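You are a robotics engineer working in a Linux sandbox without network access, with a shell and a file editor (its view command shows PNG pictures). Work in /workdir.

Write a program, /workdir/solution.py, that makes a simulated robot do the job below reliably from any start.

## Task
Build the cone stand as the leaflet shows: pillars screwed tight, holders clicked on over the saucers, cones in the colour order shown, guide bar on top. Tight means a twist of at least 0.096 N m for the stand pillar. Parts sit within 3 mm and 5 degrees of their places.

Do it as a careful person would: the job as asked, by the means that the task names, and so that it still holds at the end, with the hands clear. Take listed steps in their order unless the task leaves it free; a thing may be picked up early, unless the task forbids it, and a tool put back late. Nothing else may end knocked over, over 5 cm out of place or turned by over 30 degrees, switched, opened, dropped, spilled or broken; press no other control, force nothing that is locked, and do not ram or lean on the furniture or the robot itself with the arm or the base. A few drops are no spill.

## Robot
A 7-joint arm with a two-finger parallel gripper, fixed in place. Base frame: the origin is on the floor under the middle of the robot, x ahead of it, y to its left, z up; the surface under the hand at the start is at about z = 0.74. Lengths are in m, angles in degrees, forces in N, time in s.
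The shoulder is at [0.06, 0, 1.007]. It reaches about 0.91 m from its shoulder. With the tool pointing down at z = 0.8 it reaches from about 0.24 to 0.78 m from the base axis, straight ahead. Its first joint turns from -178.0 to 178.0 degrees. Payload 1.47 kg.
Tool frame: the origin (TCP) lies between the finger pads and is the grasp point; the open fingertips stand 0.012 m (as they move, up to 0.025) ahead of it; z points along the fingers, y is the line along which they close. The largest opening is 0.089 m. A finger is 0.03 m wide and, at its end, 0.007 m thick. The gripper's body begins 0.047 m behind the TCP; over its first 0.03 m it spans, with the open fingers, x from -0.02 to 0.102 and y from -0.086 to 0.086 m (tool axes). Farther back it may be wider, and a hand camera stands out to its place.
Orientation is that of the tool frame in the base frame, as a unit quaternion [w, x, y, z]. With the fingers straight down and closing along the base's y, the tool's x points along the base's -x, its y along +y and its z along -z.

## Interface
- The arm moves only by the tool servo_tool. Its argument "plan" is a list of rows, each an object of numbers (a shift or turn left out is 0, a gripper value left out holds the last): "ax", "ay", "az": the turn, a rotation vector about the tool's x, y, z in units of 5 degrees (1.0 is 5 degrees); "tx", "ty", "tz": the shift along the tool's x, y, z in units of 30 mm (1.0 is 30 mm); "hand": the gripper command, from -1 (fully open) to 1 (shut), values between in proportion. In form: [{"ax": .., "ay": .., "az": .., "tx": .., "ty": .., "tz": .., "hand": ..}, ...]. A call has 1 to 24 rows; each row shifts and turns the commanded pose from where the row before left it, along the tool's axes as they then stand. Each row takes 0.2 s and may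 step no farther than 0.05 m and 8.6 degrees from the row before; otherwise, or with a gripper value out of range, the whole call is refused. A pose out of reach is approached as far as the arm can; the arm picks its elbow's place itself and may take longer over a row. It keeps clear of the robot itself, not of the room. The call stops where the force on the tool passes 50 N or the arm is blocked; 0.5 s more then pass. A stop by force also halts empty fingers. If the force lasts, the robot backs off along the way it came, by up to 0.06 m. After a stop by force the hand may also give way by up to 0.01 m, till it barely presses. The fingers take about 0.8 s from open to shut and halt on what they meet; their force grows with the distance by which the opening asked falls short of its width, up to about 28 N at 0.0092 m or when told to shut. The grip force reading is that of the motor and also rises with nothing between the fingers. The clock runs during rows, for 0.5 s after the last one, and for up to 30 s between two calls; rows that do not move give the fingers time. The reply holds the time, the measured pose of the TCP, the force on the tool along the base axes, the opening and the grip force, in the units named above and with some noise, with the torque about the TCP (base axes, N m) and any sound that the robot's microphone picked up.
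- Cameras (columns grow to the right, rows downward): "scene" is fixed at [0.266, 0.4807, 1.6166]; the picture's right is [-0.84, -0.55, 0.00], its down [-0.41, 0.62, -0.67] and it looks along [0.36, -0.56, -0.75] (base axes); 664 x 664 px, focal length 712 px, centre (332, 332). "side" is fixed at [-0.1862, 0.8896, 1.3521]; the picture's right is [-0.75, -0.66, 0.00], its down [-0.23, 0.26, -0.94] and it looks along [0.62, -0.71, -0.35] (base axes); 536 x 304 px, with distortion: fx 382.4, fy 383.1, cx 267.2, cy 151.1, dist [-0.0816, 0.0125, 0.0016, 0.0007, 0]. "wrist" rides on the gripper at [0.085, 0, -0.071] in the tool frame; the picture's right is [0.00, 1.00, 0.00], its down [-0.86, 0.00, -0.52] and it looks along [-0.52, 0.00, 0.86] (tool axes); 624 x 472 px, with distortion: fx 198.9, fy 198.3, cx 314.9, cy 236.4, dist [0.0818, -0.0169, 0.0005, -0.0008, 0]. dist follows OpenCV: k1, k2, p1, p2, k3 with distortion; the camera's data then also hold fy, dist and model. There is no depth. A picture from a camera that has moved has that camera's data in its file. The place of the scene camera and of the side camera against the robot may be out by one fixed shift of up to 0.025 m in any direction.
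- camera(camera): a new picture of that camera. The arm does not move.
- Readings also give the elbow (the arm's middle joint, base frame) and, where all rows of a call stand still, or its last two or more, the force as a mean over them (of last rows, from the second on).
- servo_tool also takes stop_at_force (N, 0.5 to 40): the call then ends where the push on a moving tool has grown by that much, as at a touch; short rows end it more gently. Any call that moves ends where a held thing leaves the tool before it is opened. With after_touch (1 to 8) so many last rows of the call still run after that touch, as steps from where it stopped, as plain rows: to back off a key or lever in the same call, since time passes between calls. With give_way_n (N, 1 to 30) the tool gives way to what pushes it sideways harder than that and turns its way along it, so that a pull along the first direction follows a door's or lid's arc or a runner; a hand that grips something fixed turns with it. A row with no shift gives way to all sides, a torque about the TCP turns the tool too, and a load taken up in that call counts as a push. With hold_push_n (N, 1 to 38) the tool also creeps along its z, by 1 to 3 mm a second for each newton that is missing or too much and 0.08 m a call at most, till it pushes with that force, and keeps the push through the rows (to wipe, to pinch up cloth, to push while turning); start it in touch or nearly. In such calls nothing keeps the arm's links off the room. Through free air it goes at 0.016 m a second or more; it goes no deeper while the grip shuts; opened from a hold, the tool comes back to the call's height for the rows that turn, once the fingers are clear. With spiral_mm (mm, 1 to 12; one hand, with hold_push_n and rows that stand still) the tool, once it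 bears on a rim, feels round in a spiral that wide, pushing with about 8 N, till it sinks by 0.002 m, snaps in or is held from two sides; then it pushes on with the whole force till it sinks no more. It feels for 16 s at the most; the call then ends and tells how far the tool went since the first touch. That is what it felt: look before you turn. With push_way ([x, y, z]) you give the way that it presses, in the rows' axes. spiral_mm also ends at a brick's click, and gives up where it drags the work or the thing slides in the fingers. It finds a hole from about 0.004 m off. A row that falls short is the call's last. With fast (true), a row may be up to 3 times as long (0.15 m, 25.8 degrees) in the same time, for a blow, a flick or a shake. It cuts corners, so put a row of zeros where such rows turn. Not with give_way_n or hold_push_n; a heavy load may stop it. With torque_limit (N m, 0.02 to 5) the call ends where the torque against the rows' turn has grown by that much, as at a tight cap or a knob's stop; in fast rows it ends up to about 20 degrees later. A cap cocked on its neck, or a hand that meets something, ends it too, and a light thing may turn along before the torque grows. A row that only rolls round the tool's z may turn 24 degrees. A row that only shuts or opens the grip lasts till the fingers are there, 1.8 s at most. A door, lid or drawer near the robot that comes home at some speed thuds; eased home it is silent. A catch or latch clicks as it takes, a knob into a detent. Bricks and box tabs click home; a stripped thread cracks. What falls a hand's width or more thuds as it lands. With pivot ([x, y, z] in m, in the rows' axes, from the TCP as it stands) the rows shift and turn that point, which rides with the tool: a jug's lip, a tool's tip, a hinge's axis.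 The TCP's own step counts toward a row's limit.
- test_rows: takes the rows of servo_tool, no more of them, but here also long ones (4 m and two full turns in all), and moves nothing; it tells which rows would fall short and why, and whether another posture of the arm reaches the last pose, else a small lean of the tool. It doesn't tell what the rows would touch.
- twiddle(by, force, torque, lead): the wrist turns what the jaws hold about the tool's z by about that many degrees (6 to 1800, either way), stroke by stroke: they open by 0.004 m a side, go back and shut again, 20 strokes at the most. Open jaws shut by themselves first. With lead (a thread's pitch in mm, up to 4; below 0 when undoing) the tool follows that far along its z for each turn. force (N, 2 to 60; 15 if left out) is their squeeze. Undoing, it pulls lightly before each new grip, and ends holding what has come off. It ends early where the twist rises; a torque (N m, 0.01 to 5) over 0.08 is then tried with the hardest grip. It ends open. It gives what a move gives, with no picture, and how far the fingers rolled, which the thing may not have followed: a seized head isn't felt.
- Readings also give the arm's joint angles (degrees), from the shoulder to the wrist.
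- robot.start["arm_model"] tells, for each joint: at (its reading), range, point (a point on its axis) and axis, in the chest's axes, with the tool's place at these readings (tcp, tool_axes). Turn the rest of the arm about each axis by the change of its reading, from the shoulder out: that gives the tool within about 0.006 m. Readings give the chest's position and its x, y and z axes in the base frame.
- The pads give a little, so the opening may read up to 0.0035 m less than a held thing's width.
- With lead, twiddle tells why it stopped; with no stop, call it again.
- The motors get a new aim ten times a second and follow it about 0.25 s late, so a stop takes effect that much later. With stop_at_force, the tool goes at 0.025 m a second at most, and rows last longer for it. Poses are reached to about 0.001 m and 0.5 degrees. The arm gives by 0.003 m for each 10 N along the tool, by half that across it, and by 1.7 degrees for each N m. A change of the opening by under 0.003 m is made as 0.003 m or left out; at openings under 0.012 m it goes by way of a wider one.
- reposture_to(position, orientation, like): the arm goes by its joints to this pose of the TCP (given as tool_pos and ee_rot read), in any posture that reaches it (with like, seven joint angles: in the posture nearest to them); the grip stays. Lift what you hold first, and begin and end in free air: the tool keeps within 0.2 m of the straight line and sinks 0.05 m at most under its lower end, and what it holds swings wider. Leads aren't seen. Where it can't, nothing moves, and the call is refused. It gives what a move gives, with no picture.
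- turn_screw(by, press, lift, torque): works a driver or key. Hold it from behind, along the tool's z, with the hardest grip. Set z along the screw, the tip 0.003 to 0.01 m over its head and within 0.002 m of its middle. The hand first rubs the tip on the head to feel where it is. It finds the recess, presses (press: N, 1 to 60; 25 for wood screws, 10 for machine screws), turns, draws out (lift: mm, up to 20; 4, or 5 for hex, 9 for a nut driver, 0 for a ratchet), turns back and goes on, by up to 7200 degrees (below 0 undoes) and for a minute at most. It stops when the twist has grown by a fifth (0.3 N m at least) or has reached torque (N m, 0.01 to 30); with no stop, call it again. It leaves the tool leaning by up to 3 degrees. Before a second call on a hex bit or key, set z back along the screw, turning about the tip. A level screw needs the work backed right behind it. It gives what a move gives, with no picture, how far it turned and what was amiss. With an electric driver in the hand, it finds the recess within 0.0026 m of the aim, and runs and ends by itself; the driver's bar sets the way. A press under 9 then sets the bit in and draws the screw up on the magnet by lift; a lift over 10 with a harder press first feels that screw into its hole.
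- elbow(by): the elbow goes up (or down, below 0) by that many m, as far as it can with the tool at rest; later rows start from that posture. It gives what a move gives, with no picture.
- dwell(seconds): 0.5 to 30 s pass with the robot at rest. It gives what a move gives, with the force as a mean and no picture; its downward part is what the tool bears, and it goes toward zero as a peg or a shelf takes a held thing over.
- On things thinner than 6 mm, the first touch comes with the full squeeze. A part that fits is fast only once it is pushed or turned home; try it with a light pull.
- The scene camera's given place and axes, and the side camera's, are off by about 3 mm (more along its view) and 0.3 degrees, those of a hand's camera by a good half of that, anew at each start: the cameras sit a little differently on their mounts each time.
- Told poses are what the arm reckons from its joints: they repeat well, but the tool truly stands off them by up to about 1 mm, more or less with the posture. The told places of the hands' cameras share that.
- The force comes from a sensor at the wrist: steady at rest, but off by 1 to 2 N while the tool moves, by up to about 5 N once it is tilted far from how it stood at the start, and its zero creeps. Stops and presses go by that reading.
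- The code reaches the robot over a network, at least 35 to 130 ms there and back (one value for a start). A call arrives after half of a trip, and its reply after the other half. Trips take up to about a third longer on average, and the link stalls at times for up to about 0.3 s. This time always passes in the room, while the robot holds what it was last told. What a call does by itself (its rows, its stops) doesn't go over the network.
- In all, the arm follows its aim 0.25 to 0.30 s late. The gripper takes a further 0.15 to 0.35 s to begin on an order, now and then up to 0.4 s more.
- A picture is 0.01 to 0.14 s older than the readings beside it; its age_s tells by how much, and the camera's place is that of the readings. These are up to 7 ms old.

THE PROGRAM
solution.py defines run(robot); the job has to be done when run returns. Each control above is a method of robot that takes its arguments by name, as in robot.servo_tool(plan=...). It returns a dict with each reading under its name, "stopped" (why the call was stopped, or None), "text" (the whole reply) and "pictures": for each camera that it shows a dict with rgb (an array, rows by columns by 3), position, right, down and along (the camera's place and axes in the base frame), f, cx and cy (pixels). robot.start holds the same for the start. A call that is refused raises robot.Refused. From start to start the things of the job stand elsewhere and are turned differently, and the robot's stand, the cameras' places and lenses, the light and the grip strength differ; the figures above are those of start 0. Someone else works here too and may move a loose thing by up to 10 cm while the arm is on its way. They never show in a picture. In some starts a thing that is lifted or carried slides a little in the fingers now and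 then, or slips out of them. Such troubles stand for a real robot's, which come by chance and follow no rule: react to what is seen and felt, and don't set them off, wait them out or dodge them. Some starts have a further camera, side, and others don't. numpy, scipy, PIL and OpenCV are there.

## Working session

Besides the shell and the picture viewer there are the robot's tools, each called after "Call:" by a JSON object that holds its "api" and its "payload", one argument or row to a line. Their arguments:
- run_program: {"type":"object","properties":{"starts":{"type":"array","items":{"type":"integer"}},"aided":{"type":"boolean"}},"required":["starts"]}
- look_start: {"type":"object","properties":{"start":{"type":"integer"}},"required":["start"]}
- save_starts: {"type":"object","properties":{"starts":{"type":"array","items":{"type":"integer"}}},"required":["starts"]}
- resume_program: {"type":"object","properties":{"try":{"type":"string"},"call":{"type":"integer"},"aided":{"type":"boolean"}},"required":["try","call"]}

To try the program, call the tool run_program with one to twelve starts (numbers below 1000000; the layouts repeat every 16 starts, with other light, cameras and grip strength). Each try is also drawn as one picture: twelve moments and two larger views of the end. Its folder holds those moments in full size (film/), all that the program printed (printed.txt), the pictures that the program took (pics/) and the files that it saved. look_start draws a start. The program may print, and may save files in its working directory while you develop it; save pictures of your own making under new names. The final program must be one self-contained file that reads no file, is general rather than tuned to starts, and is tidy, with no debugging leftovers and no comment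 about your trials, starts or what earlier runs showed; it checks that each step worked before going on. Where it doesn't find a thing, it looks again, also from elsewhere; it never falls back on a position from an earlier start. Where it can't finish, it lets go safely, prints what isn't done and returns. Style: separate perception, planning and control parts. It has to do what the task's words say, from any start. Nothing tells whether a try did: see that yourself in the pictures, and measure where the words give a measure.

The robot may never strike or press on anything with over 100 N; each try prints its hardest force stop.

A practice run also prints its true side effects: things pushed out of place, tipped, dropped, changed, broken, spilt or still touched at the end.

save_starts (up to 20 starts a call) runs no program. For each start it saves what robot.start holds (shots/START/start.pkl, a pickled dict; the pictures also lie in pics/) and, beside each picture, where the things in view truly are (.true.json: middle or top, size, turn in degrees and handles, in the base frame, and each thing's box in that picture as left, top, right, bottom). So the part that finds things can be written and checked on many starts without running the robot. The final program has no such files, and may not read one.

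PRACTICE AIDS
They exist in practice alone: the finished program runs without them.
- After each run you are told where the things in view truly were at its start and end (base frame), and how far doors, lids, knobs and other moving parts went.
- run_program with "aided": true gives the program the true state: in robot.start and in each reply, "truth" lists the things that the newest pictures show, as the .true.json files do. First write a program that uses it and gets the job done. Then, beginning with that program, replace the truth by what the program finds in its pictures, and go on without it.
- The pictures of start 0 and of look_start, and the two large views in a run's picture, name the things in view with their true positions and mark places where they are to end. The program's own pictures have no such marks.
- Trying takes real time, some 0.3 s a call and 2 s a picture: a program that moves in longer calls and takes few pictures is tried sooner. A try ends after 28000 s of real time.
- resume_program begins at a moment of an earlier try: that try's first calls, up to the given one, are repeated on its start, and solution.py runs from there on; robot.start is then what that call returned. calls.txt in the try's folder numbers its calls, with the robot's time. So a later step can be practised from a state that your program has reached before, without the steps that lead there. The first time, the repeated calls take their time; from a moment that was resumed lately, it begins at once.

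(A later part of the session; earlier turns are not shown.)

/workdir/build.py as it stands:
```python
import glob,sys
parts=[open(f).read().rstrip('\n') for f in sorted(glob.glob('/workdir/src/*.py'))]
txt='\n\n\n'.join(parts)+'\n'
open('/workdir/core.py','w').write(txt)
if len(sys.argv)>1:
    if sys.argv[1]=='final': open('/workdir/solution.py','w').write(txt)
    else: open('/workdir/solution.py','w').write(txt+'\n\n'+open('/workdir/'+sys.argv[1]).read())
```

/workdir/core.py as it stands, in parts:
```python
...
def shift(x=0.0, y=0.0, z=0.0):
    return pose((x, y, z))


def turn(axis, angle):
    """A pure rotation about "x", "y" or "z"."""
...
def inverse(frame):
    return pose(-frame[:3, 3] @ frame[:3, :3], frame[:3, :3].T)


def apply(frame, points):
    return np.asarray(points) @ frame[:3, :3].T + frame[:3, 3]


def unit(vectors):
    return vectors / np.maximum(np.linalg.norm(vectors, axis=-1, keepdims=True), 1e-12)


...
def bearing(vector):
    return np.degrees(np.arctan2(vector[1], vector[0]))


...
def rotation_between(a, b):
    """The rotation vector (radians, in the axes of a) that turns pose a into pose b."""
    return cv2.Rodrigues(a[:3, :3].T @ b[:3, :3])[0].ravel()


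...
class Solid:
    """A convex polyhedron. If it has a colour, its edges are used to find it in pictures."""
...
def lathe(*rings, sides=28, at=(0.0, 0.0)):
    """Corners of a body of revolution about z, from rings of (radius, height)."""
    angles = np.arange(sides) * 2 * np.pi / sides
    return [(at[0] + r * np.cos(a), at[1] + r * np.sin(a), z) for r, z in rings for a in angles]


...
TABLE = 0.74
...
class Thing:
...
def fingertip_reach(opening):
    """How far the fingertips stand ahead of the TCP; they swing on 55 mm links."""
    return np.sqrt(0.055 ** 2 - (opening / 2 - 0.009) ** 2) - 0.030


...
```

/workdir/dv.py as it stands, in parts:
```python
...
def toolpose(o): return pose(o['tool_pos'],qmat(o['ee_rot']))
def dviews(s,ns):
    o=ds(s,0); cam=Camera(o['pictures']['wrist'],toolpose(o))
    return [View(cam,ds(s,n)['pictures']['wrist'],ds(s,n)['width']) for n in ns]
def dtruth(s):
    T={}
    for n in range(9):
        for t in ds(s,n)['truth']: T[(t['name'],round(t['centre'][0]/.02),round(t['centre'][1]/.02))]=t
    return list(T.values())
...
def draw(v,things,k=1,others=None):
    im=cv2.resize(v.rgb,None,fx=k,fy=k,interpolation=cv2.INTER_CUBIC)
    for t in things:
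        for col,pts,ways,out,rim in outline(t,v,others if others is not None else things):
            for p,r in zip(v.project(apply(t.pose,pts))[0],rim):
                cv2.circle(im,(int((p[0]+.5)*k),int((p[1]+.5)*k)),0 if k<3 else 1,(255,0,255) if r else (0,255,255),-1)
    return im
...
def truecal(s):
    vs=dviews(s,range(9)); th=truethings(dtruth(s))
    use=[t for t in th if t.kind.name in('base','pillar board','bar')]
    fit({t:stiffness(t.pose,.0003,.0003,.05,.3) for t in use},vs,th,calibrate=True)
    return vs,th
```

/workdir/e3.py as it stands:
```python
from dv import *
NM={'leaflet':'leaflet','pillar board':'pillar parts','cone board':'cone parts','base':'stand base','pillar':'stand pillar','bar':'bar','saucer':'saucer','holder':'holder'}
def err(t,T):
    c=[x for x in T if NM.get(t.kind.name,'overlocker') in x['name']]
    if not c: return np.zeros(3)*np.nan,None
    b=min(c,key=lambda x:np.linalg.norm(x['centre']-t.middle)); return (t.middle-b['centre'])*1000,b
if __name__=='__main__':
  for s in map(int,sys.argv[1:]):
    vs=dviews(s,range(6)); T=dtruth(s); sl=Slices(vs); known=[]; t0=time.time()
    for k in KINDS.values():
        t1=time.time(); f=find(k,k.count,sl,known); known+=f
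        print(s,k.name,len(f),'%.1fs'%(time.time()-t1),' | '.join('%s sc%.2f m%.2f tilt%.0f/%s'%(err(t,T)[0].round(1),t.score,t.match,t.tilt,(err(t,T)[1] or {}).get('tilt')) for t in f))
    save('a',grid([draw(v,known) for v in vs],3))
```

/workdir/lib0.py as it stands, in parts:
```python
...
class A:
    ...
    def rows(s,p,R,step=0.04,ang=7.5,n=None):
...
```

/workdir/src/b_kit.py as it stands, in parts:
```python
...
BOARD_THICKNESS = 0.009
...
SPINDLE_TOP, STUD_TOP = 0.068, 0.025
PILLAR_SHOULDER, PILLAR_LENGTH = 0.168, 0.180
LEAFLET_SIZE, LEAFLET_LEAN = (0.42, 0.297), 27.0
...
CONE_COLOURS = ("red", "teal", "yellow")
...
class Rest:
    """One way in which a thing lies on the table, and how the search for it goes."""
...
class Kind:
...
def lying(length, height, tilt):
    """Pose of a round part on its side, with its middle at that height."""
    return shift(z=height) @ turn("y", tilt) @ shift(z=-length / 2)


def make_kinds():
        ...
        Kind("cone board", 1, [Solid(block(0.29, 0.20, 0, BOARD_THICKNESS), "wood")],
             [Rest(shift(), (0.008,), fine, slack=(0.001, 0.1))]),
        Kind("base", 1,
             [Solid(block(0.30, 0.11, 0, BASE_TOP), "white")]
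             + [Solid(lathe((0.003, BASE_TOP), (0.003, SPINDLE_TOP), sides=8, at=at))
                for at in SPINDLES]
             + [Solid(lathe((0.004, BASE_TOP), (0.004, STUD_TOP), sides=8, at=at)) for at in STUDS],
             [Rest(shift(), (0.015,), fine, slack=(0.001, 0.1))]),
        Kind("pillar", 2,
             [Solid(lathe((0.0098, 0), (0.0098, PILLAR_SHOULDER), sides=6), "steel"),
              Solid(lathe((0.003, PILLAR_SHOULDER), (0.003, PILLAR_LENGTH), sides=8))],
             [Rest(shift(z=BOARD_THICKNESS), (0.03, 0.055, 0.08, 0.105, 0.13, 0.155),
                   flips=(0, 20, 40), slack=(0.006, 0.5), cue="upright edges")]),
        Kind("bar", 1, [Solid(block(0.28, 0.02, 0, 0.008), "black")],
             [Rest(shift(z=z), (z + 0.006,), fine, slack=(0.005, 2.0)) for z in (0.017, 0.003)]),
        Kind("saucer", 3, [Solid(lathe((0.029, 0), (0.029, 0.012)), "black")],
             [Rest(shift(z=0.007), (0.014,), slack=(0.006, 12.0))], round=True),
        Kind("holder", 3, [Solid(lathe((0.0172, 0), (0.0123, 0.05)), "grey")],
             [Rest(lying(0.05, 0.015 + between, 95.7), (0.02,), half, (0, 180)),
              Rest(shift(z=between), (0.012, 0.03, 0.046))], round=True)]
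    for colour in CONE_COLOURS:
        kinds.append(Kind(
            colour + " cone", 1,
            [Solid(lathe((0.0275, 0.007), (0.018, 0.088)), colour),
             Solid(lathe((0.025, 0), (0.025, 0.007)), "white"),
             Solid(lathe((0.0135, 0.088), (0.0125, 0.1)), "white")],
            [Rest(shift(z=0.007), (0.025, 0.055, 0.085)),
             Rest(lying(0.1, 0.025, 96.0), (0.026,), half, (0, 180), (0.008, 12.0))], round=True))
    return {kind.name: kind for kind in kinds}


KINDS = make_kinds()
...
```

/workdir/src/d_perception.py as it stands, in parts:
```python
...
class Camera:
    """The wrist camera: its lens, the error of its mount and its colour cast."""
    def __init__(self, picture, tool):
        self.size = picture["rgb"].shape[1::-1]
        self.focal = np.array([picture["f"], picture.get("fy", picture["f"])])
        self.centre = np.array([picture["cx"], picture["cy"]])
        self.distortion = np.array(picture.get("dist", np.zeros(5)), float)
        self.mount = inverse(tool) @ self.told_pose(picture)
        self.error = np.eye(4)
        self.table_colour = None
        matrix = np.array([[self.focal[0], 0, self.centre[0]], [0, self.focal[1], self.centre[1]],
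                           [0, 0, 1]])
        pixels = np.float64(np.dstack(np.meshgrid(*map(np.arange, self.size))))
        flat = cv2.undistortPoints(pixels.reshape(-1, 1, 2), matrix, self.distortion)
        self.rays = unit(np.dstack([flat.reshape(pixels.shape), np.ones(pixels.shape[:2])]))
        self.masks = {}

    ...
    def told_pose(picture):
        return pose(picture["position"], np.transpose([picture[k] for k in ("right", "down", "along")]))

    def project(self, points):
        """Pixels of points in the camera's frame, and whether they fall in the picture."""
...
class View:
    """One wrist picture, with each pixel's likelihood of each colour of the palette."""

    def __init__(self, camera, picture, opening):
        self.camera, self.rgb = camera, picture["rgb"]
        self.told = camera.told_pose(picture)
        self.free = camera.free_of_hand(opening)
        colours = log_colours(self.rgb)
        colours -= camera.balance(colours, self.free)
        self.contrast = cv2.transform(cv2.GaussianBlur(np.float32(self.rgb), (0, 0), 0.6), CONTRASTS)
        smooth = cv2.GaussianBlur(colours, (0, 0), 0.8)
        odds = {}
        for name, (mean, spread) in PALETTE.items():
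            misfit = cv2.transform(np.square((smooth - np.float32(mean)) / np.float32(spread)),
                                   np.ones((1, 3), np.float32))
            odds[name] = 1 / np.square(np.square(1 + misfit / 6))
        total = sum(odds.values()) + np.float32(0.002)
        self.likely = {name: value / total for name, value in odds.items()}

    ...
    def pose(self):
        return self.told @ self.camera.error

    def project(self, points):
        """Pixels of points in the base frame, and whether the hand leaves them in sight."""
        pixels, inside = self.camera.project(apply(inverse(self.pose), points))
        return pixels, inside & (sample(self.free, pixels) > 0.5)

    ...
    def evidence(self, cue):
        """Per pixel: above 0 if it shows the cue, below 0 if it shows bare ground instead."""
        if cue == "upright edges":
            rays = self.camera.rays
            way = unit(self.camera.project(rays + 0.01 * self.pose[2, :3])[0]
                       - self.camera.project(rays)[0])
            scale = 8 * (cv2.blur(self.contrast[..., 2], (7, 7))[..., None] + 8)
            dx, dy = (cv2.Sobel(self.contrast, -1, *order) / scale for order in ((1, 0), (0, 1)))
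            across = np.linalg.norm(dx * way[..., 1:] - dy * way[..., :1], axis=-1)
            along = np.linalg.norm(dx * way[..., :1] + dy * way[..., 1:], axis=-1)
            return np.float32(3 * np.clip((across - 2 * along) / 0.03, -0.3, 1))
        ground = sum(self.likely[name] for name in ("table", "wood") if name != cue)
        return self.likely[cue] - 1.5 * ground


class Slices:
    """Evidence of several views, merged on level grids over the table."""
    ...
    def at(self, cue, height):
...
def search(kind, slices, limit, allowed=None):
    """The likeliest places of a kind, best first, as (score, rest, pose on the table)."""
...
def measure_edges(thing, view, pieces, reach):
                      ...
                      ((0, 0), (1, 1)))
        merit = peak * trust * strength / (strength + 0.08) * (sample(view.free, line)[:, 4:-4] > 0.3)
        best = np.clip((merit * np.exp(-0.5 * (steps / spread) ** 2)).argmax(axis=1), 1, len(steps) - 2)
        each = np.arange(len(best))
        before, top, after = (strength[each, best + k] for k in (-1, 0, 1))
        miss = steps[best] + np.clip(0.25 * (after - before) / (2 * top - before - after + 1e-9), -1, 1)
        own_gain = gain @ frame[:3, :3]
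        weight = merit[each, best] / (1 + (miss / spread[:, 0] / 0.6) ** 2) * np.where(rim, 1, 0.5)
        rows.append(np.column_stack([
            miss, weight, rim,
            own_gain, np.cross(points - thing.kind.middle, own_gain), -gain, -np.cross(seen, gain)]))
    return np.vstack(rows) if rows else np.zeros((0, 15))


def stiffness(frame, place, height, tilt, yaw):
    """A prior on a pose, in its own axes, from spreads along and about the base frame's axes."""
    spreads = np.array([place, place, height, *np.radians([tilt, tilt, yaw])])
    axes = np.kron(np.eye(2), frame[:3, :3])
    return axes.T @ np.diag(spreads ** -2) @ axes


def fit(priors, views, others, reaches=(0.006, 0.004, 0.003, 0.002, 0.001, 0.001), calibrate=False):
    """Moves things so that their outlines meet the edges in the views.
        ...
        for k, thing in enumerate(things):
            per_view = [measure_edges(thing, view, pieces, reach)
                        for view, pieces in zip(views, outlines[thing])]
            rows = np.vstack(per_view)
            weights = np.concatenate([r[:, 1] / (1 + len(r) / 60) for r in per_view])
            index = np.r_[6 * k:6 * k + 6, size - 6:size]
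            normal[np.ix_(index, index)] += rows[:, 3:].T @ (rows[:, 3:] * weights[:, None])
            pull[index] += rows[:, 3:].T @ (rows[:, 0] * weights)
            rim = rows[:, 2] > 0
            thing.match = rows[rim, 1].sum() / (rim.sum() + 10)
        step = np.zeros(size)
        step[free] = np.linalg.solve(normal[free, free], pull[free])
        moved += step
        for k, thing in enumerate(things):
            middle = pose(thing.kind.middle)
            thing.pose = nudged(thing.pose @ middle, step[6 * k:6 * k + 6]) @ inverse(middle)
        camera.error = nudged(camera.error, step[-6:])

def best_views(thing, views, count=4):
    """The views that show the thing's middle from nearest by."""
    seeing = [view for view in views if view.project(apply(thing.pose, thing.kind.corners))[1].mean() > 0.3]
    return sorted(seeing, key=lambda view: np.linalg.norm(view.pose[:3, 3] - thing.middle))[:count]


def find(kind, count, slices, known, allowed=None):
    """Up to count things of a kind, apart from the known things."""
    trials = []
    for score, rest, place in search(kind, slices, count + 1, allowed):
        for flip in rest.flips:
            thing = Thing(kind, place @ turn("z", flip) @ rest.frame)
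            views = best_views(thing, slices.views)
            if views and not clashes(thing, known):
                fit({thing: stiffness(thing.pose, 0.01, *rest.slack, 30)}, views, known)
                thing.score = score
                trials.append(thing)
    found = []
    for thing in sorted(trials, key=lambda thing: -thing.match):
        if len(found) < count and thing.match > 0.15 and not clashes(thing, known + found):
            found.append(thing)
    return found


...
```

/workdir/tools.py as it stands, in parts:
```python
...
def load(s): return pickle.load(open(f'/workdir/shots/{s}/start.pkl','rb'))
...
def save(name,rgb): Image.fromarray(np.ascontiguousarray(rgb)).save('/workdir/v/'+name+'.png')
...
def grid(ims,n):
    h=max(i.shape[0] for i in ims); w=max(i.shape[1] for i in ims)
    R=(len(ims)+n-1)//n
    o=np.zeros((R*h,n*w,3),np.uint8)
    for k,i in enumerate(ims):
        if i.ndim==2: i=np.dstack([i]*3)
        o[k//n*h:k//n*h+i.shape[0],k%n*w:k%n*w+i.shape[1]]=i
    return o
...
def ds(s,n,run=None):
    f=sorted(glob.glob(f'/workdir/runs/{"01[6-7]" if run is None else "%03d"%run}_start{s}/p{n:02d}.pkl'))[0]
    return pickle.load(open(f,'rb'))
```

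```bash
cd /workdir && python - <<'EOF'
p='src/b_kit.py'; t=open(p).read()
t=t.replace("PILLAR_SHOULDER, PILLAR_LENGTH = 0.168, 0.180","PILLAR_SHOULDER, PILLAR_LENGTH = 0.165, 0.180")
t=t.replace("""            [Solid(lathe((0.0275, 0.007), (0.018, 0.088)), colour),
             Solid(lathe((0.025, 0), (0.025, 0.007)), "white"),
             Solid(lathe((0.0135, 0.088), (0.0125, 0.1)), "white")],
            [Rest(shift(z=0.007), (0.025, 0.055, 0.085)),
             Rest(lying(0.1, 0.025, 96.0), (0.026,), half, (0, 180), (0.008, 12.0))], round=True))""",
"""            [Solid(lathe((0.021, 0.008), (0.0275, 0.0135), (0.0205, 0.0855), (0.013, 0.089)), colour),
             Solid(lathe((0.023, 0), (0.023, 0.003)), "white"),
             Solid(lathe((0.0125, 0.089), (0.0116, 0.1)), "white")],
            [Rest(shift(z=0.007), (0.025, 0.055, 0.085))]
            + [Rest(lying(0.1, z, tilt), (z,), half, (0, 180), (0.008, 12.0))
               for z, tilt in ((0.025, 95.6), (0.038, 82.0))], round=True))""")
pil=t[t.index('        Kind("pillar", 2,'):t.index('        Kind("bar", 1,')]
t=t.replace(pil,'')
t=t.replace("    return {kind.name: kind for kind in kinds}","""    kinds.append(Kind(
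        "pillar", 2,
        [Solid(lathe((0.0098, 0), (0.0098, PILLAR_SHOULDER), sides=6), "steel"),
         Solid(lathe((0.0035, PILLAR_SHOULDER), (0.0035, PILLAR_LENGTH), sides=8))],
        [Rest(shift(z=BOARD_THICKNESS), (0.03, 0.055, 0.08, 0.105, 0.13, 0.155),
              flips=(0, 20, 40), slack=(0.004, 0.5), cue="upright edges")]))
    return {kind.name: kind for kind in kinds}""")
t=t.replace("lathe((0.029, 0), (0.029, 0.012))","lathe((0.0284, 0), (0.0288, 0.012))").replace("lathe((0.0172, 0), (0.0123, 0.05))","lathe((0.0174, 0), (0.0123, 0.05))")
open(p,'w').write(t)
p='src/d_perception.py'; t=open(p).read()
t=t.replace("""            return np.float32(3 * np.clip((across - 2 * along) / 0.03, -0.3, 1))""","""            gaudy = sum(self.likely[name] for name in CONE_COLOURS + ("cloth",))
            return np.float32(3 * np.clip((across - 2 * along) / 0.03, -0.3, 1) - 3 * gaudy)""")
t=t.replace("""        rows.append(np.column_stack([
            miss, weight, rim,
""","""        underside = unit(outward) @ thing.pose[2, :3] < -0.6  # blurred by its own shadow
        rows.append(np.column_stack([
            miss, weight * np.where(underside, 0.4, 1), rim * np.where(underside, 0.4, 1),
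""")
t=t.replace("""            rim = rows[:, 2] > 0
            thing.match = rows[rim, 1].sum() / (rim.sum() + 10)""","""            thing.match = rows[rows[:, 2] > 0, 1].sum() / (rows[:, 2].sum() + 10)""")
t=t.replace("search(kind, slices, count + 1, allowed)","search(kind, slices, 2 * count + 1, allowed)")
open(p,'w').write(t)
EOF
cat > e8.py <<'EOF'
from dv import *
import e3
for s in map(int,sys.argv[1:]):
    vs=dviews(s,range(9)); T=dtruth(s); sl=Slices(vs[:6]); known=[]; t0=time.time()
    for k in list(KINDS.values())[:4]: known+=find(k,k.count,sl,known)
    fit({t:stiffness(t.pose,.005,.001,.1,3) for t in known[1:]},vs,known,calibrate=True)
    cam=vs[0].camera; sl=Slices(vs[:6])
    for k in list(KINDS.values())[4:]: known+=find(k,k.count,sl,known)
    print('S',s,'%.0fs'%(time.time()-t0),len(known),'cal',(cam.error[:3,3]*1000).round(1),np.degrees(rotation_between(np.eye(4),cam.error)).round(2),'base',e3.err(known[3],T)[0].round(1))
    for t in known[1:]:
        e,b=e3.err(t,T)
        if np.abs(e[:2]).max()>2.2 or (abs(e[2])>2.2 and 'board' not in t.kind.name) or abs(t.tilt-b['tilt'])>4.5 or t.match<.25: print('   ',t.kind.name,e.round(1),'sc%.2f m%.2f tilt %.0f/%d'%(t.score,t.match,t.tilt,b['tilt']))
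    pickle.dump(([(t.kind.name,t.pose,t.match) for t in known],cam.error),open(f'v/w{s}.pkl','wb'))
EOF
export OMP_NUM_THREADS=1; python e8.py 0 1 2 3 4 5 6 7 > a.log 2>&1 & sleep 1; python e8.py 8 9 10 11 12 13 14 15 > b.log 2>&1; wait; cat a.log b.log
```

```text
S 0 7s 16 cal [ 1.8 -1.2 -0.1] [-0.14  0.06 -0.11] base [ 2.   0.1 -0.4]
    cone board [ 1.8 -0.3  0.8] sc0.74 m0.24 tilt 0/0
    bar [ 2.2 -0.4  0.8] sc0.78 m0.46 tilt 0/0
    saucer [ 2.2  0.4 -2.5] sc0.83 m0.42 tilt 13/0
    saucer [ 4.   0.6 -3.8] sc0.85 m0.38 tilt 11/17
    pillar [6.210e+01 4.264e+02 2.000e-01] sc0.74 m0.31 tilt 1/0
    pillar [ 78.3 382.2   0.4] sc0.69 m0.30 tilt 0/0
S 1 6s 16 cal [1.6 0.9 0.6] [-0.08 -0.1  -0.06] base [ 1.   0.4 -0.3]
    saucer [ 1.4  0.9 -2.1] sc0.93 m0.50 tilt 10/0
    saucer [ 2.3 -0.2 -0.3] sc0.83 m0.42 tilt 2/0
    holder [ 2.3 -0.5  0.3] sc0.77 m0.32 tilt 96/96
    pillar [ 6.150e+01  4.405e+02 -3.000e-01] sc0.67 m0.30 tilt 1/0
    pillar [6.260e+01 3.443e+02 2.000e-01] sc0.70 m0.30 tilt 1/0
S 2 6s 16 cal [ 0.7 -2.2 -1.2] [-0.07  0.13 -0.12] base [ 1.5  2.2 -1.2]
    cone board [1.7 2.4 0.4] sc0.92 m0.40 tilt 0/0
    base [ 1.5  2.2 -1.2] sc0.94 m0.65 tilt 0/0
    saucer [ 1.6  2.2 -1.5] sc0.92 m0.54 tilt 9/0
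    saucer [ 1.1  2.9 -1.1] sc0.86 m0.52 tilt 4/0
    saucer [ 1.2  3.3 -1.6] sc0.95 m0.46 tilt 2/0
    red cone [1.4 2.5 1.2] sc0.89 m0.47 tilt 95/96
    yellow cone [1.5 3.1 1.1] sc0.71 m0.43 tilt 1/0
    pillar [ -9.8 -88.2  -0. ] sc0.71 m0.39 tilt 1/0
    pillar [ 62.5 409.9   0.7] sc0.70 m0.32 tilt 1/0
S 3 6s 16 cal [ 0.  -0.4 -0.5] [ 0.07 -0.04  0.09] base [ 0.6 -1.  -2. ]
    pillar [ 6.010e+01  3.437e+02 -2.000e-01] sc0.79 m0.19 tilt 0/0
S 4 5s 16 cal [ 2.5 -0.5  0.6] [-0.06  0.03  0.05] base [-0.2 -1.7  1. ]
    saucer [ 0.4 -2.1  0.4] sc0.93 m0.58 tilt 7/0
    holder [-0.4 -2.4  1.8] sc0.81 m0.39 tilt 96/96
    holder [-0.1 -1.7  2.5] sc0.85 m0.37 tilt 96/96
    holder [-0.1 -1.4  2.2] sc0.64 m0.35 tilt 97/96
    red cone [ 0.5 -2.2  2.7] sc0.85 m0.58 tilt 0/0
    teal cone [-1.1 -1.9  1.4] sc0.79 m0.24 tilt 94/96
    pillar [ 5.860e+01  4.446e+02 -3.000e-01] sc0.68 m0.25 tilt 0/0
    pillar [ 60.1 337.5  -0.5] sc0.75 m0.24 tilt 1/0
S 5 5s 16 cal [1.9 1.3 0.5] [ 0.02 -0.15 -0.1 ] base [ 1.6  0.7 -1.3]
    bar [ 2.4  0.6 -0.3] sc0.65 m0.44 tilt 0/0
    saucer [ 2.1  2.  -5.4] sc0.96 m0.42 tilt 5/16
    pillar [ 61.9 427.5   0.5] sc0.67 m0.32 tilt 1/0
    pillar [ 6.120e+01  3.303e+02 -2.000e-01] sc0.62 m0.22 tilt 0/0
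S 6 5s 16 cal [ 0.9  0.3 -0.4] [ 0.06  0.1  -0.04] base [ 2.6 -0.4 -1.3]
    cone board [ 2.3  0.2 -0.2] sc0.95 m0.49 tilt 0/0
    base [ 2.6 -0.4 -1.3] sc1.06 m0.67 tilt 0/0
    bar [ 2.3 -0.7 -0. ] sc0.76 m0.49 tilt 0/0
    saucer [ 2.6  0.4 -1.1] sc0.97 m0.64 tilt 0/0
    saucer [ 2.7  0.3 -0.7] sc1.02 m0.64 tilt 1/0
    saucer [ 2.4  0.6 -1.9] sc1.00 m0.58 tilt 2/0
    holder [ 2.4 -0.4  0.3] sc0.82 m0.36 tilt 96/96
    holder [ 3.3 -0.5 -0. ] sc0.76 m0.35 tilt 96/96
    holder [ 2.4 -0.7 -0.2] sc0.76 m0.34 tilt 97/96
    red cone [2.3 0.  0.3] sc0.69 m0.58 tilt 0/0
    pillar [ 2.2 -0.7  0.5] sc0.74 m0.41 tilt 0/0
    pillar [ 5.950e+01  3.063e+02 -2.000e-01] sc0.75 m0.30 tilt 0/0
S 7 6s 16 cal [1.7 0.7 1.4] [ 0.29 -0.18 -0.01] base [-1.8 -0.   1.5]
    pillar board [-3.4  0.5 -2.2] sc0.94 m0.38 tilt 0/0
    bar [-2.7  0.3  1.2] sc0.73 m0.37 tilt 1/0
    saucer [-1.5  0.7 -0.5] sc0.86 m0.48 tilt 8/0
    saucer [-1.8  0.4 -1.3] sc0.89 m0.43 tilt 12/0
    saucer [-1.6  0.7 -1.3] sc0.82 m0.43 tilt 11/0
    holder [-3.   0.5  2. ] sc0.92 m0.35 tilt 96/96
    holder [-3.3  1.5  1.5] sc0.65 m0.30 tilt 97/96
    holder [-3.   0.7  1.5] sc0.68 m0.28 tilt 97/96
    red cone [-2.   0.1  2.8] sc0.89 m0.49 tilt 1/0
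    teal cone [-1.5  0.4  2.8] sc0.64 m0.23 tilt 1/0
    yellow cone [-1.9  1.2  2.9] sc0.87 m0.28 tilt 81/76
    pillar [0.1 6.5 0.7] sc0.68 m0.33 tilt 0/0
    pillar [5.66e+01 3.46e+02 1.00e-01] sc0.78 m0.21 tilt 1/0
S 8 6s 16 cal [ 0.5 -0.8 -1. ] [ 0.08  0.01 -0.05] base [ 1.  -1.4 -1.9]
    pillar board [ 0.3 -2.2 -5.2] sc1.01 m0.44 tilt 0/0
    saucer [ 2.2 -1.3 -1.5] sc1.06 m0.47 tilt 1/0
    holder [ 1.4 -2.6 -0.7] sc0.72 m0.30 tilt 97/96
    teal cone [ 0.7  0.8 -2.3] sc0.72 m0.29 tilt 99/96
    pillar [ -4.2 -91.   -0.1] sc0.72 m0.34 tilt 0/0
    pillar [ 78.8 196.8  -0.4] sc0.73 m0.21 tilt 0/0
S 9 6s 16 cal [-0.1 -0.2 -0.1] [ 0.09  0.07 -0.12] base [-0.5 -0.1 -0.4]
    saucer [-0.9 -0.3 -1.7] sc0.98 m0.58 tilt 8/0
    saucer [-0.1  0.1 -3.4] sc0.95 m0.46 tilt 6/0
    pillar [-23.7 -89.2   0.1] sc0.70 m0.36 tilt 0/0
    pillar [ 6.020e+01  4.094e+02 -3.000e-01] sc0.73 m0.30 tilt 0/0
S 10 6s 16 cal [-0.1  0.2  0.7] [ 0.21 -0.1  -0.07] base [ 1.  -0.2  1. ]
    bar [ 1.1 -0.4  2.7] sc0.77 m0.50 tilt 0/0
    saucer [ 1.3 -1.  -0.1] sc0.93 m0.58 tilt 9/0
    holder [ 1.1 -1.1  2.7] sc0.94 m0.41 tilt 96/96
    holder [ 0.2 -1.   3.1] sc0.78 m0.37 tilt 97/96
    holder [ 0.3 -0.7  2.6] sc0.69 m0.35 tilt 97/96
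    red cone [ 1.3 -0.9  2.3] sc0.71 m0.55 tilt 0/0
    yellow cone [ 1.1 -0.3  2.5] sc0.73 m0.44 tilt 1/0
    pillar [ 0.4 -1.1  3.1] sc0.76 m0.44 tilt 0/0
    pillar [ 61.1 356.2  -0. ] sc0.66 m0.29 tilt 0/0
S 11 6s 16 cal [-0.4  1.6  1.9] [-0.04  0.12 -0.26] base [-1.   0.7 -0. ]
    saucer [-1.   0.5 -0.2] sc1.00 m0.53 tilt 9/0
    red cone [-0.8 -0.2  2.4] sc0.90 m0.57 tilt 0/0
    pillar [ 4.400e+01  3.945e+02 -2.000e-01] sc0.59 m0.36 tilt 1/0
    pillar [ 59.4 195.1  -0.9] sc0.63 m0.24 tilt 0/0
S 12 6s 16 cal [1.6 0.9 0.1] [0.05 0.02 0.15] base [ 0.5 -1.7 -0.5]
    pillar board [-0.1 -2.2 -3.7] sc0.92 m0.47 tilt 0/0
    bar [ 0.8 -2.3  1.1] sc0.81 m0.54 tilt 0/0
    holder [ 0.9 -2.4  0.4] sc0.75 m0.34 tilt 96/96
    pillar [ 0.2 -2.4  1.6] sc0.88 m0.46 tilt 0/0
    pillar [ 54.8 506.5   1. ] sc0.75 m0.18 tilt 0/0
S 13 6s 16 cal [-0.7  1.   0.5] [-0.08  0.2   0.04] base [ 0.2 -0.1 -1.3]
    saucer [ 1.  -0.1 -2.9] sc0.90 m0.52 tilt 9/0
    saucer [ 0.5 -0.7 -2.6] sc0.94 m0.45 tilt 5/0
    saucer [ 1.  -1.1 -2.7] sc0.91 m0.42 tilt 3/0
    pillar [6.120e+01 4.404e+02 2.000e-01] sc0.71 m0.29 tilt 0/0
    pillar [ 79.4 193.   -0.3] sc0.62 m0.21 tilt 0/0
S 14 6s 16 cal [0.3 1.9 1.6] [ 0.03  0.1  -0.22] base [ 0.3  1.6 -0.1]
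    cone board [0.  2.2 1.3] sc0.94 m0.39 tilt 0/0
    saucer [-0.1  1.9 -0.6] sc0.93 m0.53 tilt 9/0
    saucer [ 0.9  1.1 -1. ] sc0.96 m0.53 tilt 8/0
    holder [1.  2.2 1.3] sc0.67 m0.31 tilt 96/96
    red cone [-0.2  1.7  2.4] sc0.80 m0.45 tilt 94/96
    pillar [-26.2 -86.3   0.2] sc0.81 m0.36 tilt 0/0
    pillar [5.240e+01 3.999e+02 1.000e-01] sc0.76 m0.20 tilt 0/0
S 15 6s 16 cal [-0.4 -0.6 -1.3] [-0.18  0.06  0.11] base [-1.8 -1.1 -3.2]
    pillar board [-2.7 -0.9 -6.9] sc1.03 m0.41 tilt 0/0
    base [-1.8 -1.1 -3.2] sc1.00 m0.60 tilt 0/0
    bar [-1.6 -1.4 -3.3] sc0.31 m0.39 tilt 0/0
    saucer [-0.2 -0.1 -3.7] sc0.92 m0.49 tilt 1/0
    saucer [-0.6  0.2 -3.3] sc0.96 m0.46 tilt 1/0
    saucer [ 0.1  0.8 -3.1] sc0.96 m0.43 tilt 1/0
    holder [-1.9 -0.4 -2.7] sc0.75 m0.33 tilt 97/96
    yellow cone [-0.6  0.6 -3.1] sc0.62 m0.30 tilt 92/89
    pillar [ 5.950e+01  3.242e+02 -1.000e-01] sc0.71 m0.22 tilt 0/0
```

```bash
cd /workdir && cat > e9.py <<'EOF'
from dv import *
ims=[]
for s,n in ((8,0),(12,9)):
    vs,th=truecal(s); cam=vs[0].camera; o=ds(s,n); v=View(cam,o['pictures']['wrist'],o['width']); w=o['width']; tip=fingertip_reach(w); print(w,cam.mount.round(5))
    x0,y0,k=(325,255,7) if n==0 else (255,215,7)
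    im=cv2.resize(np.uint8(255*(v.rgb[y0:y0+130,x0:x0+130]/255.)**.55),None,fx=k,fy=k,interpolation=cv2.INTER_CUBIC)
    for sg in (1,-1):
      for box in ((-.015,.015,w/2,w/2+.007,tip-.042,tip),(-.015,.015,w/2+.007,w/2+.014,tip-.042,tip-.01)):
        C=np.array(list(itertools.product(box[:2],box[2:4],box[4:])))*(1,sg,1)
        for a,b in itertools.combinations(C,2):
            if (a!=b).sum()==1:
                for p in cam.project(apply(inverse(cam.mount@cam.error),np.linspace(a,b,8)))[0]: cv2.circle(im,(int((p[0]-x0+.5)*k),int((p[1]-y0+.5)*k)),2,(255,0,255),-1)
    ims.append(im)
save('a',grid(ims,2))
EOF
python e9.py
```

```text
0.0887 [[ 2.70000e-04 -8.55410e-01 -5.17830e-01  8.66300e-02]
 [ 1.00003e+00  4.20000e-04 -1.80000e-04  7.20000e-04]
 [ 3.30000e-04 -5.17740e-01  8.55530e-01 -7.04000e-02]
 [ 0.00000e+00  0.00000e+00  0.00000e+00  1.00000e+00]]
0.0 [[-1.0800e-03 -8.5679e-01 -5.1553e-01  8.5330e-02]
 [ 9.9998e-01 -7.8000e-04 -7.0000e-04  1.0900e-03]
 [ 1.8000e-04 -5.1557e-01  8.5687e-01 -7.0710e-02]
 [ 0.0000e+00  0.0000e+00  0.0000e+00  1.0000e+00]]
```

View /workdir/v/a.png

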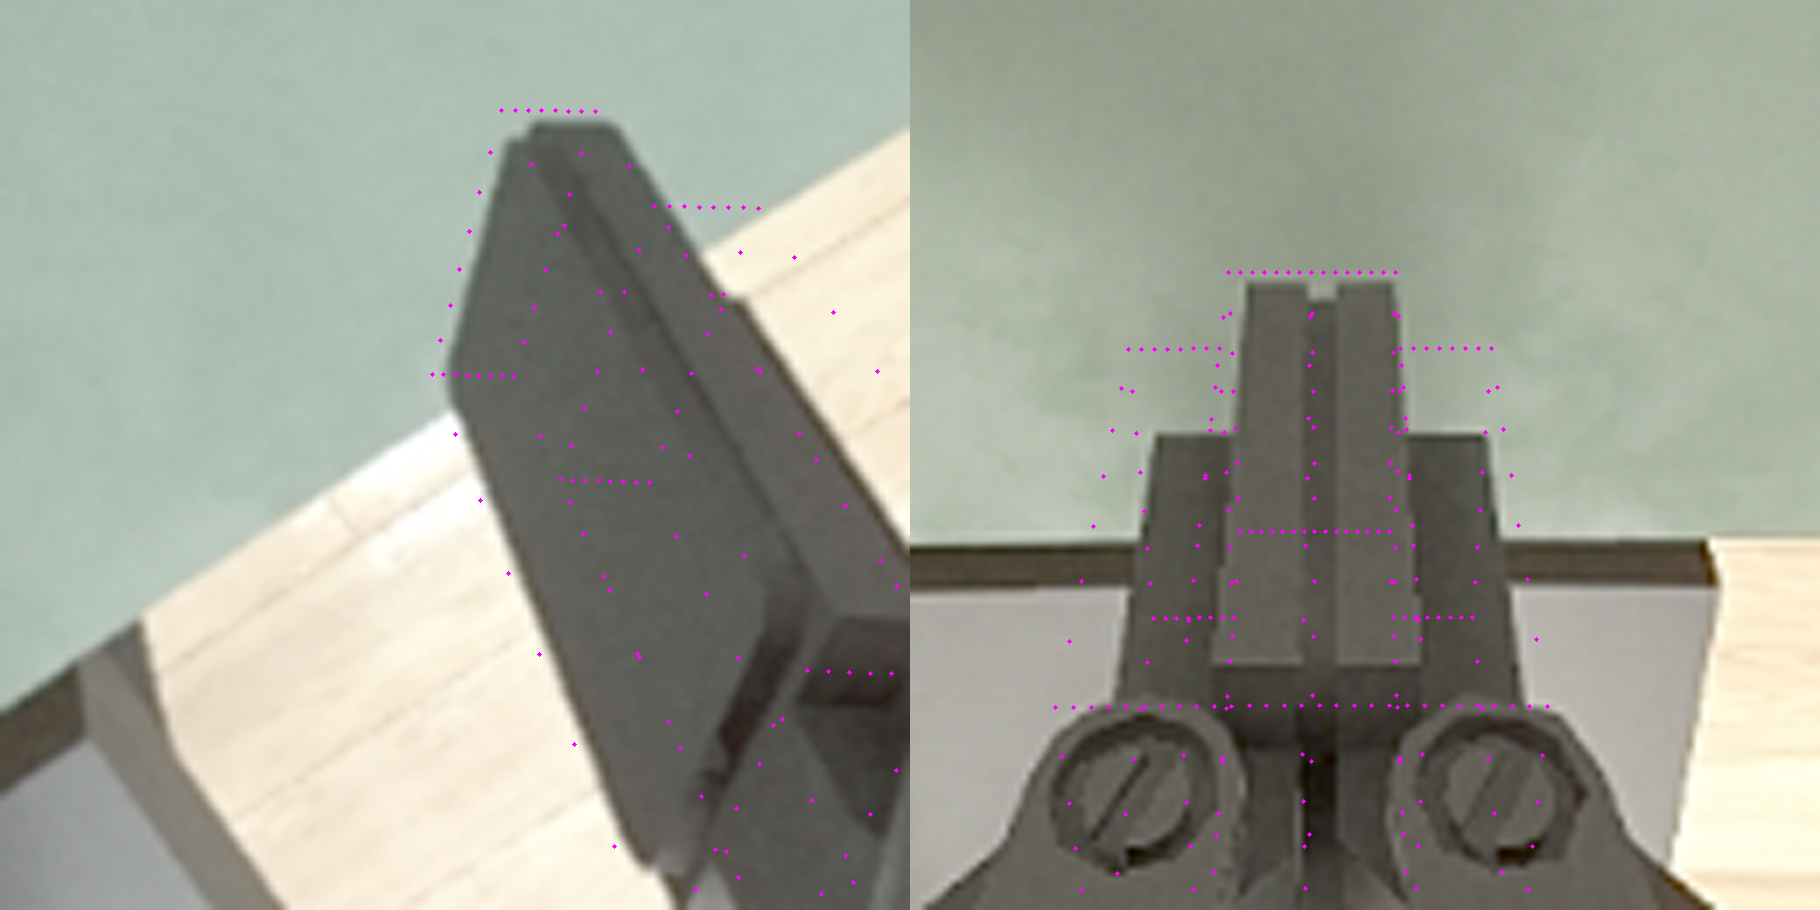

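```bash
cd /workdir && cat > e10.py <<'EOF'
from dv import *
for s in (8,12,6):
    L=[load(s)]+[ds(s,n) for n in (0,1,3,5,7,9)]
    for o in L:
        M=inverse(toolpose(o))@Camera.told_pose(o['pictures']['wrist']); print(s,(M[:3,3]*1000).round(1),np.degrees(Rotation.from_matrix(M[:3,:3]).as_rotvec()).round(2),o['width'],o['pictures']['wrist'].get('age_s'),o['pictures']['wrist']['f'],o['pictures']['wrist']['cx'])
print(load(8)['arm_model']); print(load(8)['joint angles'],load(8)['tool_pos'])
EOF
python e10.py
```

```text
8 [ 84.7  -1.5 -71.1] [-24.38 -24.37  87.6 ] 0.0887 0.051 198.9 314.9
8 [ 86.6   0.7 -70.4] [-24.42 -24.45  87.55] 0.0887 0.035 198.9 314.9
8 [ 85.8   1.3 -70.6] [-24.31 -24.46  87.59] 0.0887 0.041 198.9 314.9
8 [ 84.9   1.4 -70.8] [-24.36 -24.37  87.57] 0.0887 0.051 198.9 314.9
8 [ 86.5   1.1 -70.7] [-24.43 -24.36  87.57] 0.0887 0.038 198.9 314.9
8 [ 85.7   1.5 -70.8] [-24.35 -24.5   87.61] 0.0887 0.047 198.9 314.9
8 [ 85.7   1.  -71. ] [-24.45 -24.33  87.56] 0.0 0.022 198.9 314.9
12 [ 85.4  -1.2 -70.6] [-24.38 -24.57  87.58] 0.0888 0.073 198.9 314.9
12 [ 85.3   1.1 -70.7] [-24.3  -24.35  87.65] 0.0888 0.096 198.9 314.9
12 [ 84.9   1.3 -71.2] [-24.36 -24.31  87.67] 0.0888 0.09 198.9 314.9
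12 [ 84.2   0.6 -71.2] [-24.44 -24.21  87.68] 0.0888 0.092 198.9 314.9
12 [ 85.4   1.2 -70.9] [-24.29 -24.32  87.65] 0.0888 0.082 198.9 314.9
12 [ 84.5   0.9 -71.1] [-24.35 -24.28  87.59] 0.0888 0.083 198.9 314.9
12 [ 84.5   0.9 -70.9] [-24.45 -24.28  87.57] 0.0 0.103 198.9 314.9
6 [ 83.2   0.1 -71. ] [-24.4  -24.53  87.63] 0.0888 0.017 198.9 314.9
6 [ 86.9  -1.  -70.6] [-24.4  -24.36  87.63] 0.0888 0.014 198.9 314.9
6 [ 86.6   0.4 -70.5] [-24.24 -24.2   87.59] 0.0888 0.015 198.9 314.9
6 [ 86.6   0.7 -70.8] [-24.39 -24.3   87.58] 0.0888 0.046 198.9 314.9
6 [ 86.8  -0.8 -70.5] [-24.31 -24.34  87.63] 0.0888 0.014 198.9 314.9
6 [ 86.6   0.4 -70.6] [-24.4  -24.3   87.66] 0.0888 0.025 198.9 314.9
6 [ 87.1   0.5 -70.9] [-24.39 -24.32  87.67] 0.0 0.023 198.9 314.9
{'at': [-41.69, -14.63, 16.89, 120.76, 4.4, 73.23, 153.51], 'range': [[-175.0, 175.0], [-116.0, 118.0], [-175.0, 175.0], [-3.0, 181.0], [-175.0, 175.0], [-95.0, 178.0], [-175.0, 175.0]], 'point': [[0.06, 0.0, 0.0], [0.06, 0.0, 0.0], [0.0047, 0.0492, 0.2835], [0.0512, 0.0283, 0.2962], [0.3671, -0.1232, 0.2719], [0.3671, -0.1232, 0.2719], [0.4352, -0.1572, 0.175]], 'axis': [[0.0, 0.0, 1.0], [0.6651, 0.7468, 0.0], [-0.1886, 0.168, 0.9676], [0.4265, 0.9015, -0.0734], [0.8566, -0.4287, -0.2871], [0.4476, 0.8943, 0.0002], [0.0013, -0.0005, -1.0]], 'slides': [False, False, False, False, False, False, False], 'tcp': [0.4354, -0.1573, 0.0252], 'tool_axes': [[-1.0, 0.0017, -0.0013], [0.0017, 1.0, -0.0005], [0.0013, -0.0005, -1.0]]}
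[-41.7, -14.6, 16.9, 120.8, 4.4, 73.2, 153.5] [0.4354, -0.1572, 1.0322]
```

```bash
cd /workdir && python - <<'EOF'
p='src/d_perception.py'; t=open(p).read()
t=t.replace("""    def __init__(self, camera, picture, opening):
        self.camera, self.rgb = camera, picture["rgb"]
        self.told = camera.told_pose(picture)
""","""    def __init__(self, camera, picture, tcp, opening):
        self.camera, self.rgb, self.opening = camera, picture["rgb"], opening
        self.tool = pose(tcp, camera.told_pose(picture)[:3, :3] @ camera.mount[:3, :3].T)
""")
t=t.replace("return self.told @ self.camera.error","return self.tool @ self.camera.mount @ self.camera.error")
t=t.replace("""        self.mount = inverse(tool) @ self.told_pose(picture)
""","""        self.mount = inverse(tool) @ self.told_pose(picture)
""")
open(p,'w').write(t)
p='dv.py'; t=open(p).read()
t=t.replace("""o=ds(s,0); cam=Camera(o['pictures']['wrist'],toolpose(o))
    return [View(cam,ds(s,n)['pictures']['wrist'],ds(s,n)['width']) for n in ns]""","""o=load(s); cam=Camera(o['pictures']['wrist'],toolpose(o)); cam.mount[:3,3]=(.085,0,-.071)
    return [oview(cam,ds(s,n)) for n in ns]
def oview(cam,o,w=None): return View(cam,o['pictures']['wrist'],o['tool_pos'],o.get('width',w or .089))""")
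open(p,'w').write(t)
EOF
cat > e11.py <<'EOF'
from dv import *
import e3
out={}
for s in range(16):
    vs=dviews(s,range(9)); T=dtruth(s); cam=vs[0].camera
    W,_=pickle.load(open(f'v/w{s}.pkl','rb')); known=[Thing(KINDS[k],P) for k,P,m in W if k!='pillar']
    for t in known[1:4]: t.pose[2,3]=TABLE
    for i in range(2): fit({t:stiffness(t.pose,.005,.0003,.1,3) for t in known[1:4]},vs,known,calibrate=True)
    print(s,'cal',(cam.error[:3,3]*1000).round(1),np.degrees(rotation_between(np.eye(4),cam.error)).round(2),'base',e3.err(known[3],T)[0].round(1),round(known[3].match,2)); out[s]=cam.error
pickle.dump(out,open('v/cal.pkl','wb'))
EOF
python e11.py
```

```text
0 cal [ 1.8 -0.4  0.4] [-0.08  0.07 -0.1 ] base [ 0.   0.1 -0.5] 0.59
1 cal [1.6 0.8 1.1] [-0.08 -0.07 -0.06] base [-0.2  0.7 -0.5] 0.62
2 cal [ 0.5 -2.3 -1.8] [-0.06  0.13 -0.1 ] base [ 1.3  0.7 -0.5] 0.64
3 cal [ 0.3  0.2 -1.8] [ 0.09 -0.05  0.1 ] base [-0.5 -0.  -0.6] 0.64
4 cal [ 2.6 -0.9  1.9] [-0.11  0.03  0.04] base [-0.8 -0.2 -0.6] 0.65
5 cal [1.9 1.4 0.1] [ 0.05 -0.12 -0.17] base [ 0.6 -0.4 -0.6] 0.62
6 cal [ 1.4  0.5 -0.8] [ 0.06  0.08 -0.02] base [ 0.2 -0.4 -0.6] 0.66
7 cal [1.7 0.2 3.4] [ 0.33 -0.19 -0.04] base [-0.1 -1.2 -0.4] 0.59
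8 cal [ 0.4 -0.4 -2. ] [ 0.09  0.01 -0.09] base [ 0.2  0.1 -0.6] 0.64
9 cal [0.2 0.  0.3] [ 0.14  0.02 -0.13] base [ 0.3  1.1 -0.5] 0.61
10 cal [-0.   0.2  2.2] [ 0.27 -0.13 -0.12] base [-0.7  0.6 -0.5] 0.61
11 cal [-0.5  1.   2.7] [-0.03  0.13 -0.27] base [-0.3 -0.3 -0.6] 0.66
12 cal [1.8 0.6 0.5] [0.05 0.01 0.15] base [ 0.7 -0.6 -0.6] 0.66
13 cal [-0.6  1.4 -0.1] [-0.05  0.18  0.04] base [-0.7  1.  -0.6] 0.61
14 cal [0.1 1.6 2.1] [ 0.04  0.11 -0.22] base [-0.1 -0.3 -0.6] 0.66
15 cal [-0.1  0.4 -3.7] [-0.13  0.04  0.1 ] base [-0.3 -0.7 -0.4] 0.61
```

```bash
cd /workdir && cat > e12.py <<'EOF'
from dv import *
CAL=pickle.load(open('v/cal.pkl','rb'))
def mk(d,w):
    a,b,c,dz,e,f,g,h,i,ww=np.array(d)/1000; tip=fingertip_reach(w); S_=[]; p=w/2+ww
    for sg in (1,-1):
        for x,y0,y1,z0,z1 in ((a,b,c,-.030,dz),(e,0,b,-.030,f),(g,c,h,-.04,-i)):
            S_.append(Solid(list(itertools.product((-x,x),(sg*(p+y0),sg*(p+y1)),(tip+z0,tip+z1)))))
            so=S_[-1]; so.colour='black'; k=so.edge_points[:,2]>tip-.026
            so.edge_points,so.edge_ways,so.edge_sharp=so.edge_points[k],so.edge_ways[k],so.edge_sharp[k]&False; so.edge_faces=[x[k] for x in so.edge_faces]
    return Kind('fingers',1,S_,[])
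E=[]
for s in range(16):
    vs=dviews(s,[0,1,6,9]); cam=vs[0].camera; cam.error=CAL[s].copy()
    for v in vs: v.free=np.ones_like(v.free)
    E.append((s,cam,vs))
D=[15,1.3,6.5,0,14,-1,8,13,15,0]
def cost(d,keep=False):
    K={w:mk(d,w) for w in (.0888,0.)}; tot=0; M=[]
    for s,cam,vs in E:
        for v in (vs[1],vs[3]):
            v.tool=np.eye(4)
        for v in (vs[1],vs[3]):
            t=Thing(K[0. if v.opening<.01 else .0888],getattr(v,'fp',np.eye(4)))
            fit({t:stiffness(np.eye(4),.001,.001,.1,.1)},[v],[],(.002,.001,.001,.0005) if keep else (.0005,.0005)); tot+=t.match; M.append(t.pose[:3,3]*1000)
            if keep: v.fp=t.pose; v.th=t
    if keep: M=np.array(M); print('shift open',M[::2].mean(0).round(2),M[::2].std(0).round(2),'shut',M[1::2].mean(0).round(2),M[1::2].std(0).round(2),'diff sd',(M[::2]-M[1::2]).std(0).round(2))
    return tot/32
for st in (1,.5,.25):
    cost(D,True); best=cost(D)
    for i in range(len(D)):
        for sg in (1,-1):
            while True:
                d=list(D); d[i]+=sg*st
                if d[1]<=0.2: break
                c=cost(d)
                if c>best+1e-3: best,D=c,d
                else: break
    print(st,round(best,3),np.round(D,2))
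cost(D,True)
vs=E[8][2]
save('a',grid([cv2.resize(np.uint8(255*(draw(vs[1],[vs[1].th],4)[1000:1500,1300:1900]/255)**.6),None,fx=1,fy=1),np.uint8(255*(draw(vs[3],[vs[3].th],4)[900:1400,1000:1500]/255)**.6)],2))
EOF
python e12.py
```

```text
shift open [ 0.69  0.4  -1.24] [0.22 0.21 0.27] shut [-0.81  0.38 -0.42] [0.13 0.22 0.11] diff sd [0.21 0.05 0.34]
1 0.281 [16.   3.3  6.5 -3.  15.  -1.   8.  13.  15.   0. ]
shift open [ 0.52  0.43 -1.43] [0.36 0.23 0.33] shut [-0.91  0.42 -0.32] [0.25 0.24 0.11] diff sd [0.19 0.06 0.3 ]
0.5 0.315 [16.   2.3  6.  -3.  15.  -1.   8.  13.  15.   0. ]
shift open [ 0.81  0.43 -1.49] [0.38 0.23 0.33] shut [-0.78  0.43 -0.28] [0.34 0.25 0.14] diff sd [0.19 0.05 0.26]
0.25 0.355 [16.75  2.3   6.   -3.75 14.75 -1.    8.25 13.   15.    0.  ]
shift open [ 0.45  0.44 -1.47] [0.38 0.23 0.34] shut [-0.84  0.44 -0.29] [0.39 0.25 0.16] diff sd [0.2  0.05 0.24]
```

```bash
cd /workdir && for d in "- 0.5" "+ 0.5"; do sed -i "s/self.centre = np.array(\[picture\[\"cx\"\], picture\[\"cy\"\]\]).*/self.centre = np.array([picture[\"cx\"], picture[\"cy\"]]) $d/" src/d_perception.py; python e11.py > /dev/null; python - <<'EOF'
from dv import *
C=pickle.load(open('v/cal.pkl','rb')); A=np.array([np.r_[e[:3,3]*1000,np.degrees(rotation_between(np.eye(4),e))] for e in C.values()]); print(A.mean(0).round(2),A.std(0).round(2))
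EOF
sed 's/^for st in (1,.5,.25):/for st in ():/' e12.py > e12b.py; python e12b.py; done
```

```text
[ 0.03 -0.51  0.41  0.04  0.01 -0.05] [0.96 0.95 1.89 0.13 0.1  0.12]
shift open [ 0.86 -0.1  -0.96] [0.17 0.2  0.27] shut [-0.76 -0.1  -0.44] [0.2  0.23 0.13] diff sd [0.13 0.06 0.22]
[ 1.62  1.06  0.18  0.03  0.02 -0.06] [0.95 0.96 1.9  0.13 0.1  0.12]
shift open [ 0.44  0.9  -1.51] [0.27 0.22 0.27] shut [-0.51  0.83 -0.1 ] [0.2  0.23 0.21] diff sd [0.41 0.08 0.41]
```

```bash
cd /workdir && sed -i 's/self.centre = np.array(\[picture\["cx"\], picture\["cy"\]\]).*/self.centre = np.array([picture["cx"], picture["cy"]]) - 0.5  # of pixel middles/' src/d_perception.py && python e11.py >/dev/null && python - <<'EOF'
p='src/d_perception.py'; t=open(p).read()
t=t.replace("""            gaudy = sum(self.likely[name] for name in CONE_COLOURS + ("cloth",))
            return np.float32(3 * np.clip((across - 2 * along) / 0.03, -0.3, 1) - 3 * gaudy)""","""            foreign = sum(self.likely[name] for name in CONE_COLOURS + ("cloth", "white"))
            edges = np.float32(np.clip((across - 2 * along) / 0.02, -0.3, 1))
            return 3 * edges * (1 - cv2.dilate(foreign, np.ones((5, 5))))""")
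open(p,'w').write(t)
EOF
cat > e13.py <<'EOF'
from dv import *
import e3
CAL=pickle.load(open('v/cal.pkl','rb')); ims=[]
for s in range(16):
    vs=dviews(s,range(6)); vs[0].camera.error=CAL[s]; sl=Slices(vs); K=KINDS['pillar']; T=dtruth(s)
    W,_=pickle.load(open(f'v/w{s}.pkl','rb')); known=[Thing(KINDS[k],P) for k,P,m in W if k!='pillar']
    L=[]
    for sc,rest,pl in search(K,sl,4):
        best=None
        for fl in rest.flips:
            t=Thing(K,pl@turn('z',fl)@rest.frame); v=best_views(t,vs); fit({t:stiffness(t.pose,.01,*rest.slack,30)},v,known)
            if best is None or t.match>best.match: best=t
        e=e3.err(best,T)[0]; L.append('sc%.2f m%.2f %s'%(sc,best.match,'ok %.1f %.1f y%.0f'%(*e[:2],(bearing(best.pose[:,0])+30)%60-30) if np.abs(e).max()<10 else 'X'))
    print(s,' | '.join(L))
    if s in(2,5,8,13): ims.append(np.uint8(np.clip(np.mean([sl.at('upright edges',h) for h in K.rests[0].slices],0)*120+40,0,255))[::-1,::-1].repeat(2,0).repeat(2,1))
save('a',grid(ims,2))
EOF
python e13.py
```

```text
Traceback (most recent call last):
  File "/workdir/e13.py", line 11, in <module>
    t=Thing(K,pl@turn('z',fl)@rest.frame); v=best_views(t,vs); fit({t:stiffness(t.pose,.01,*rest.slack,30)},v,known)
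                                                               ~~~^^^^^^^^^^^^^^^^^^^^^^^^^^^^^^^^^^^^^^^^^^^^^^^^^^
  File "/workdir/core.py", line 575, in fit
    things, camera = list(priors), views[0].camera
                                   ~~~~~^^^
IndexError: list index out of range
```

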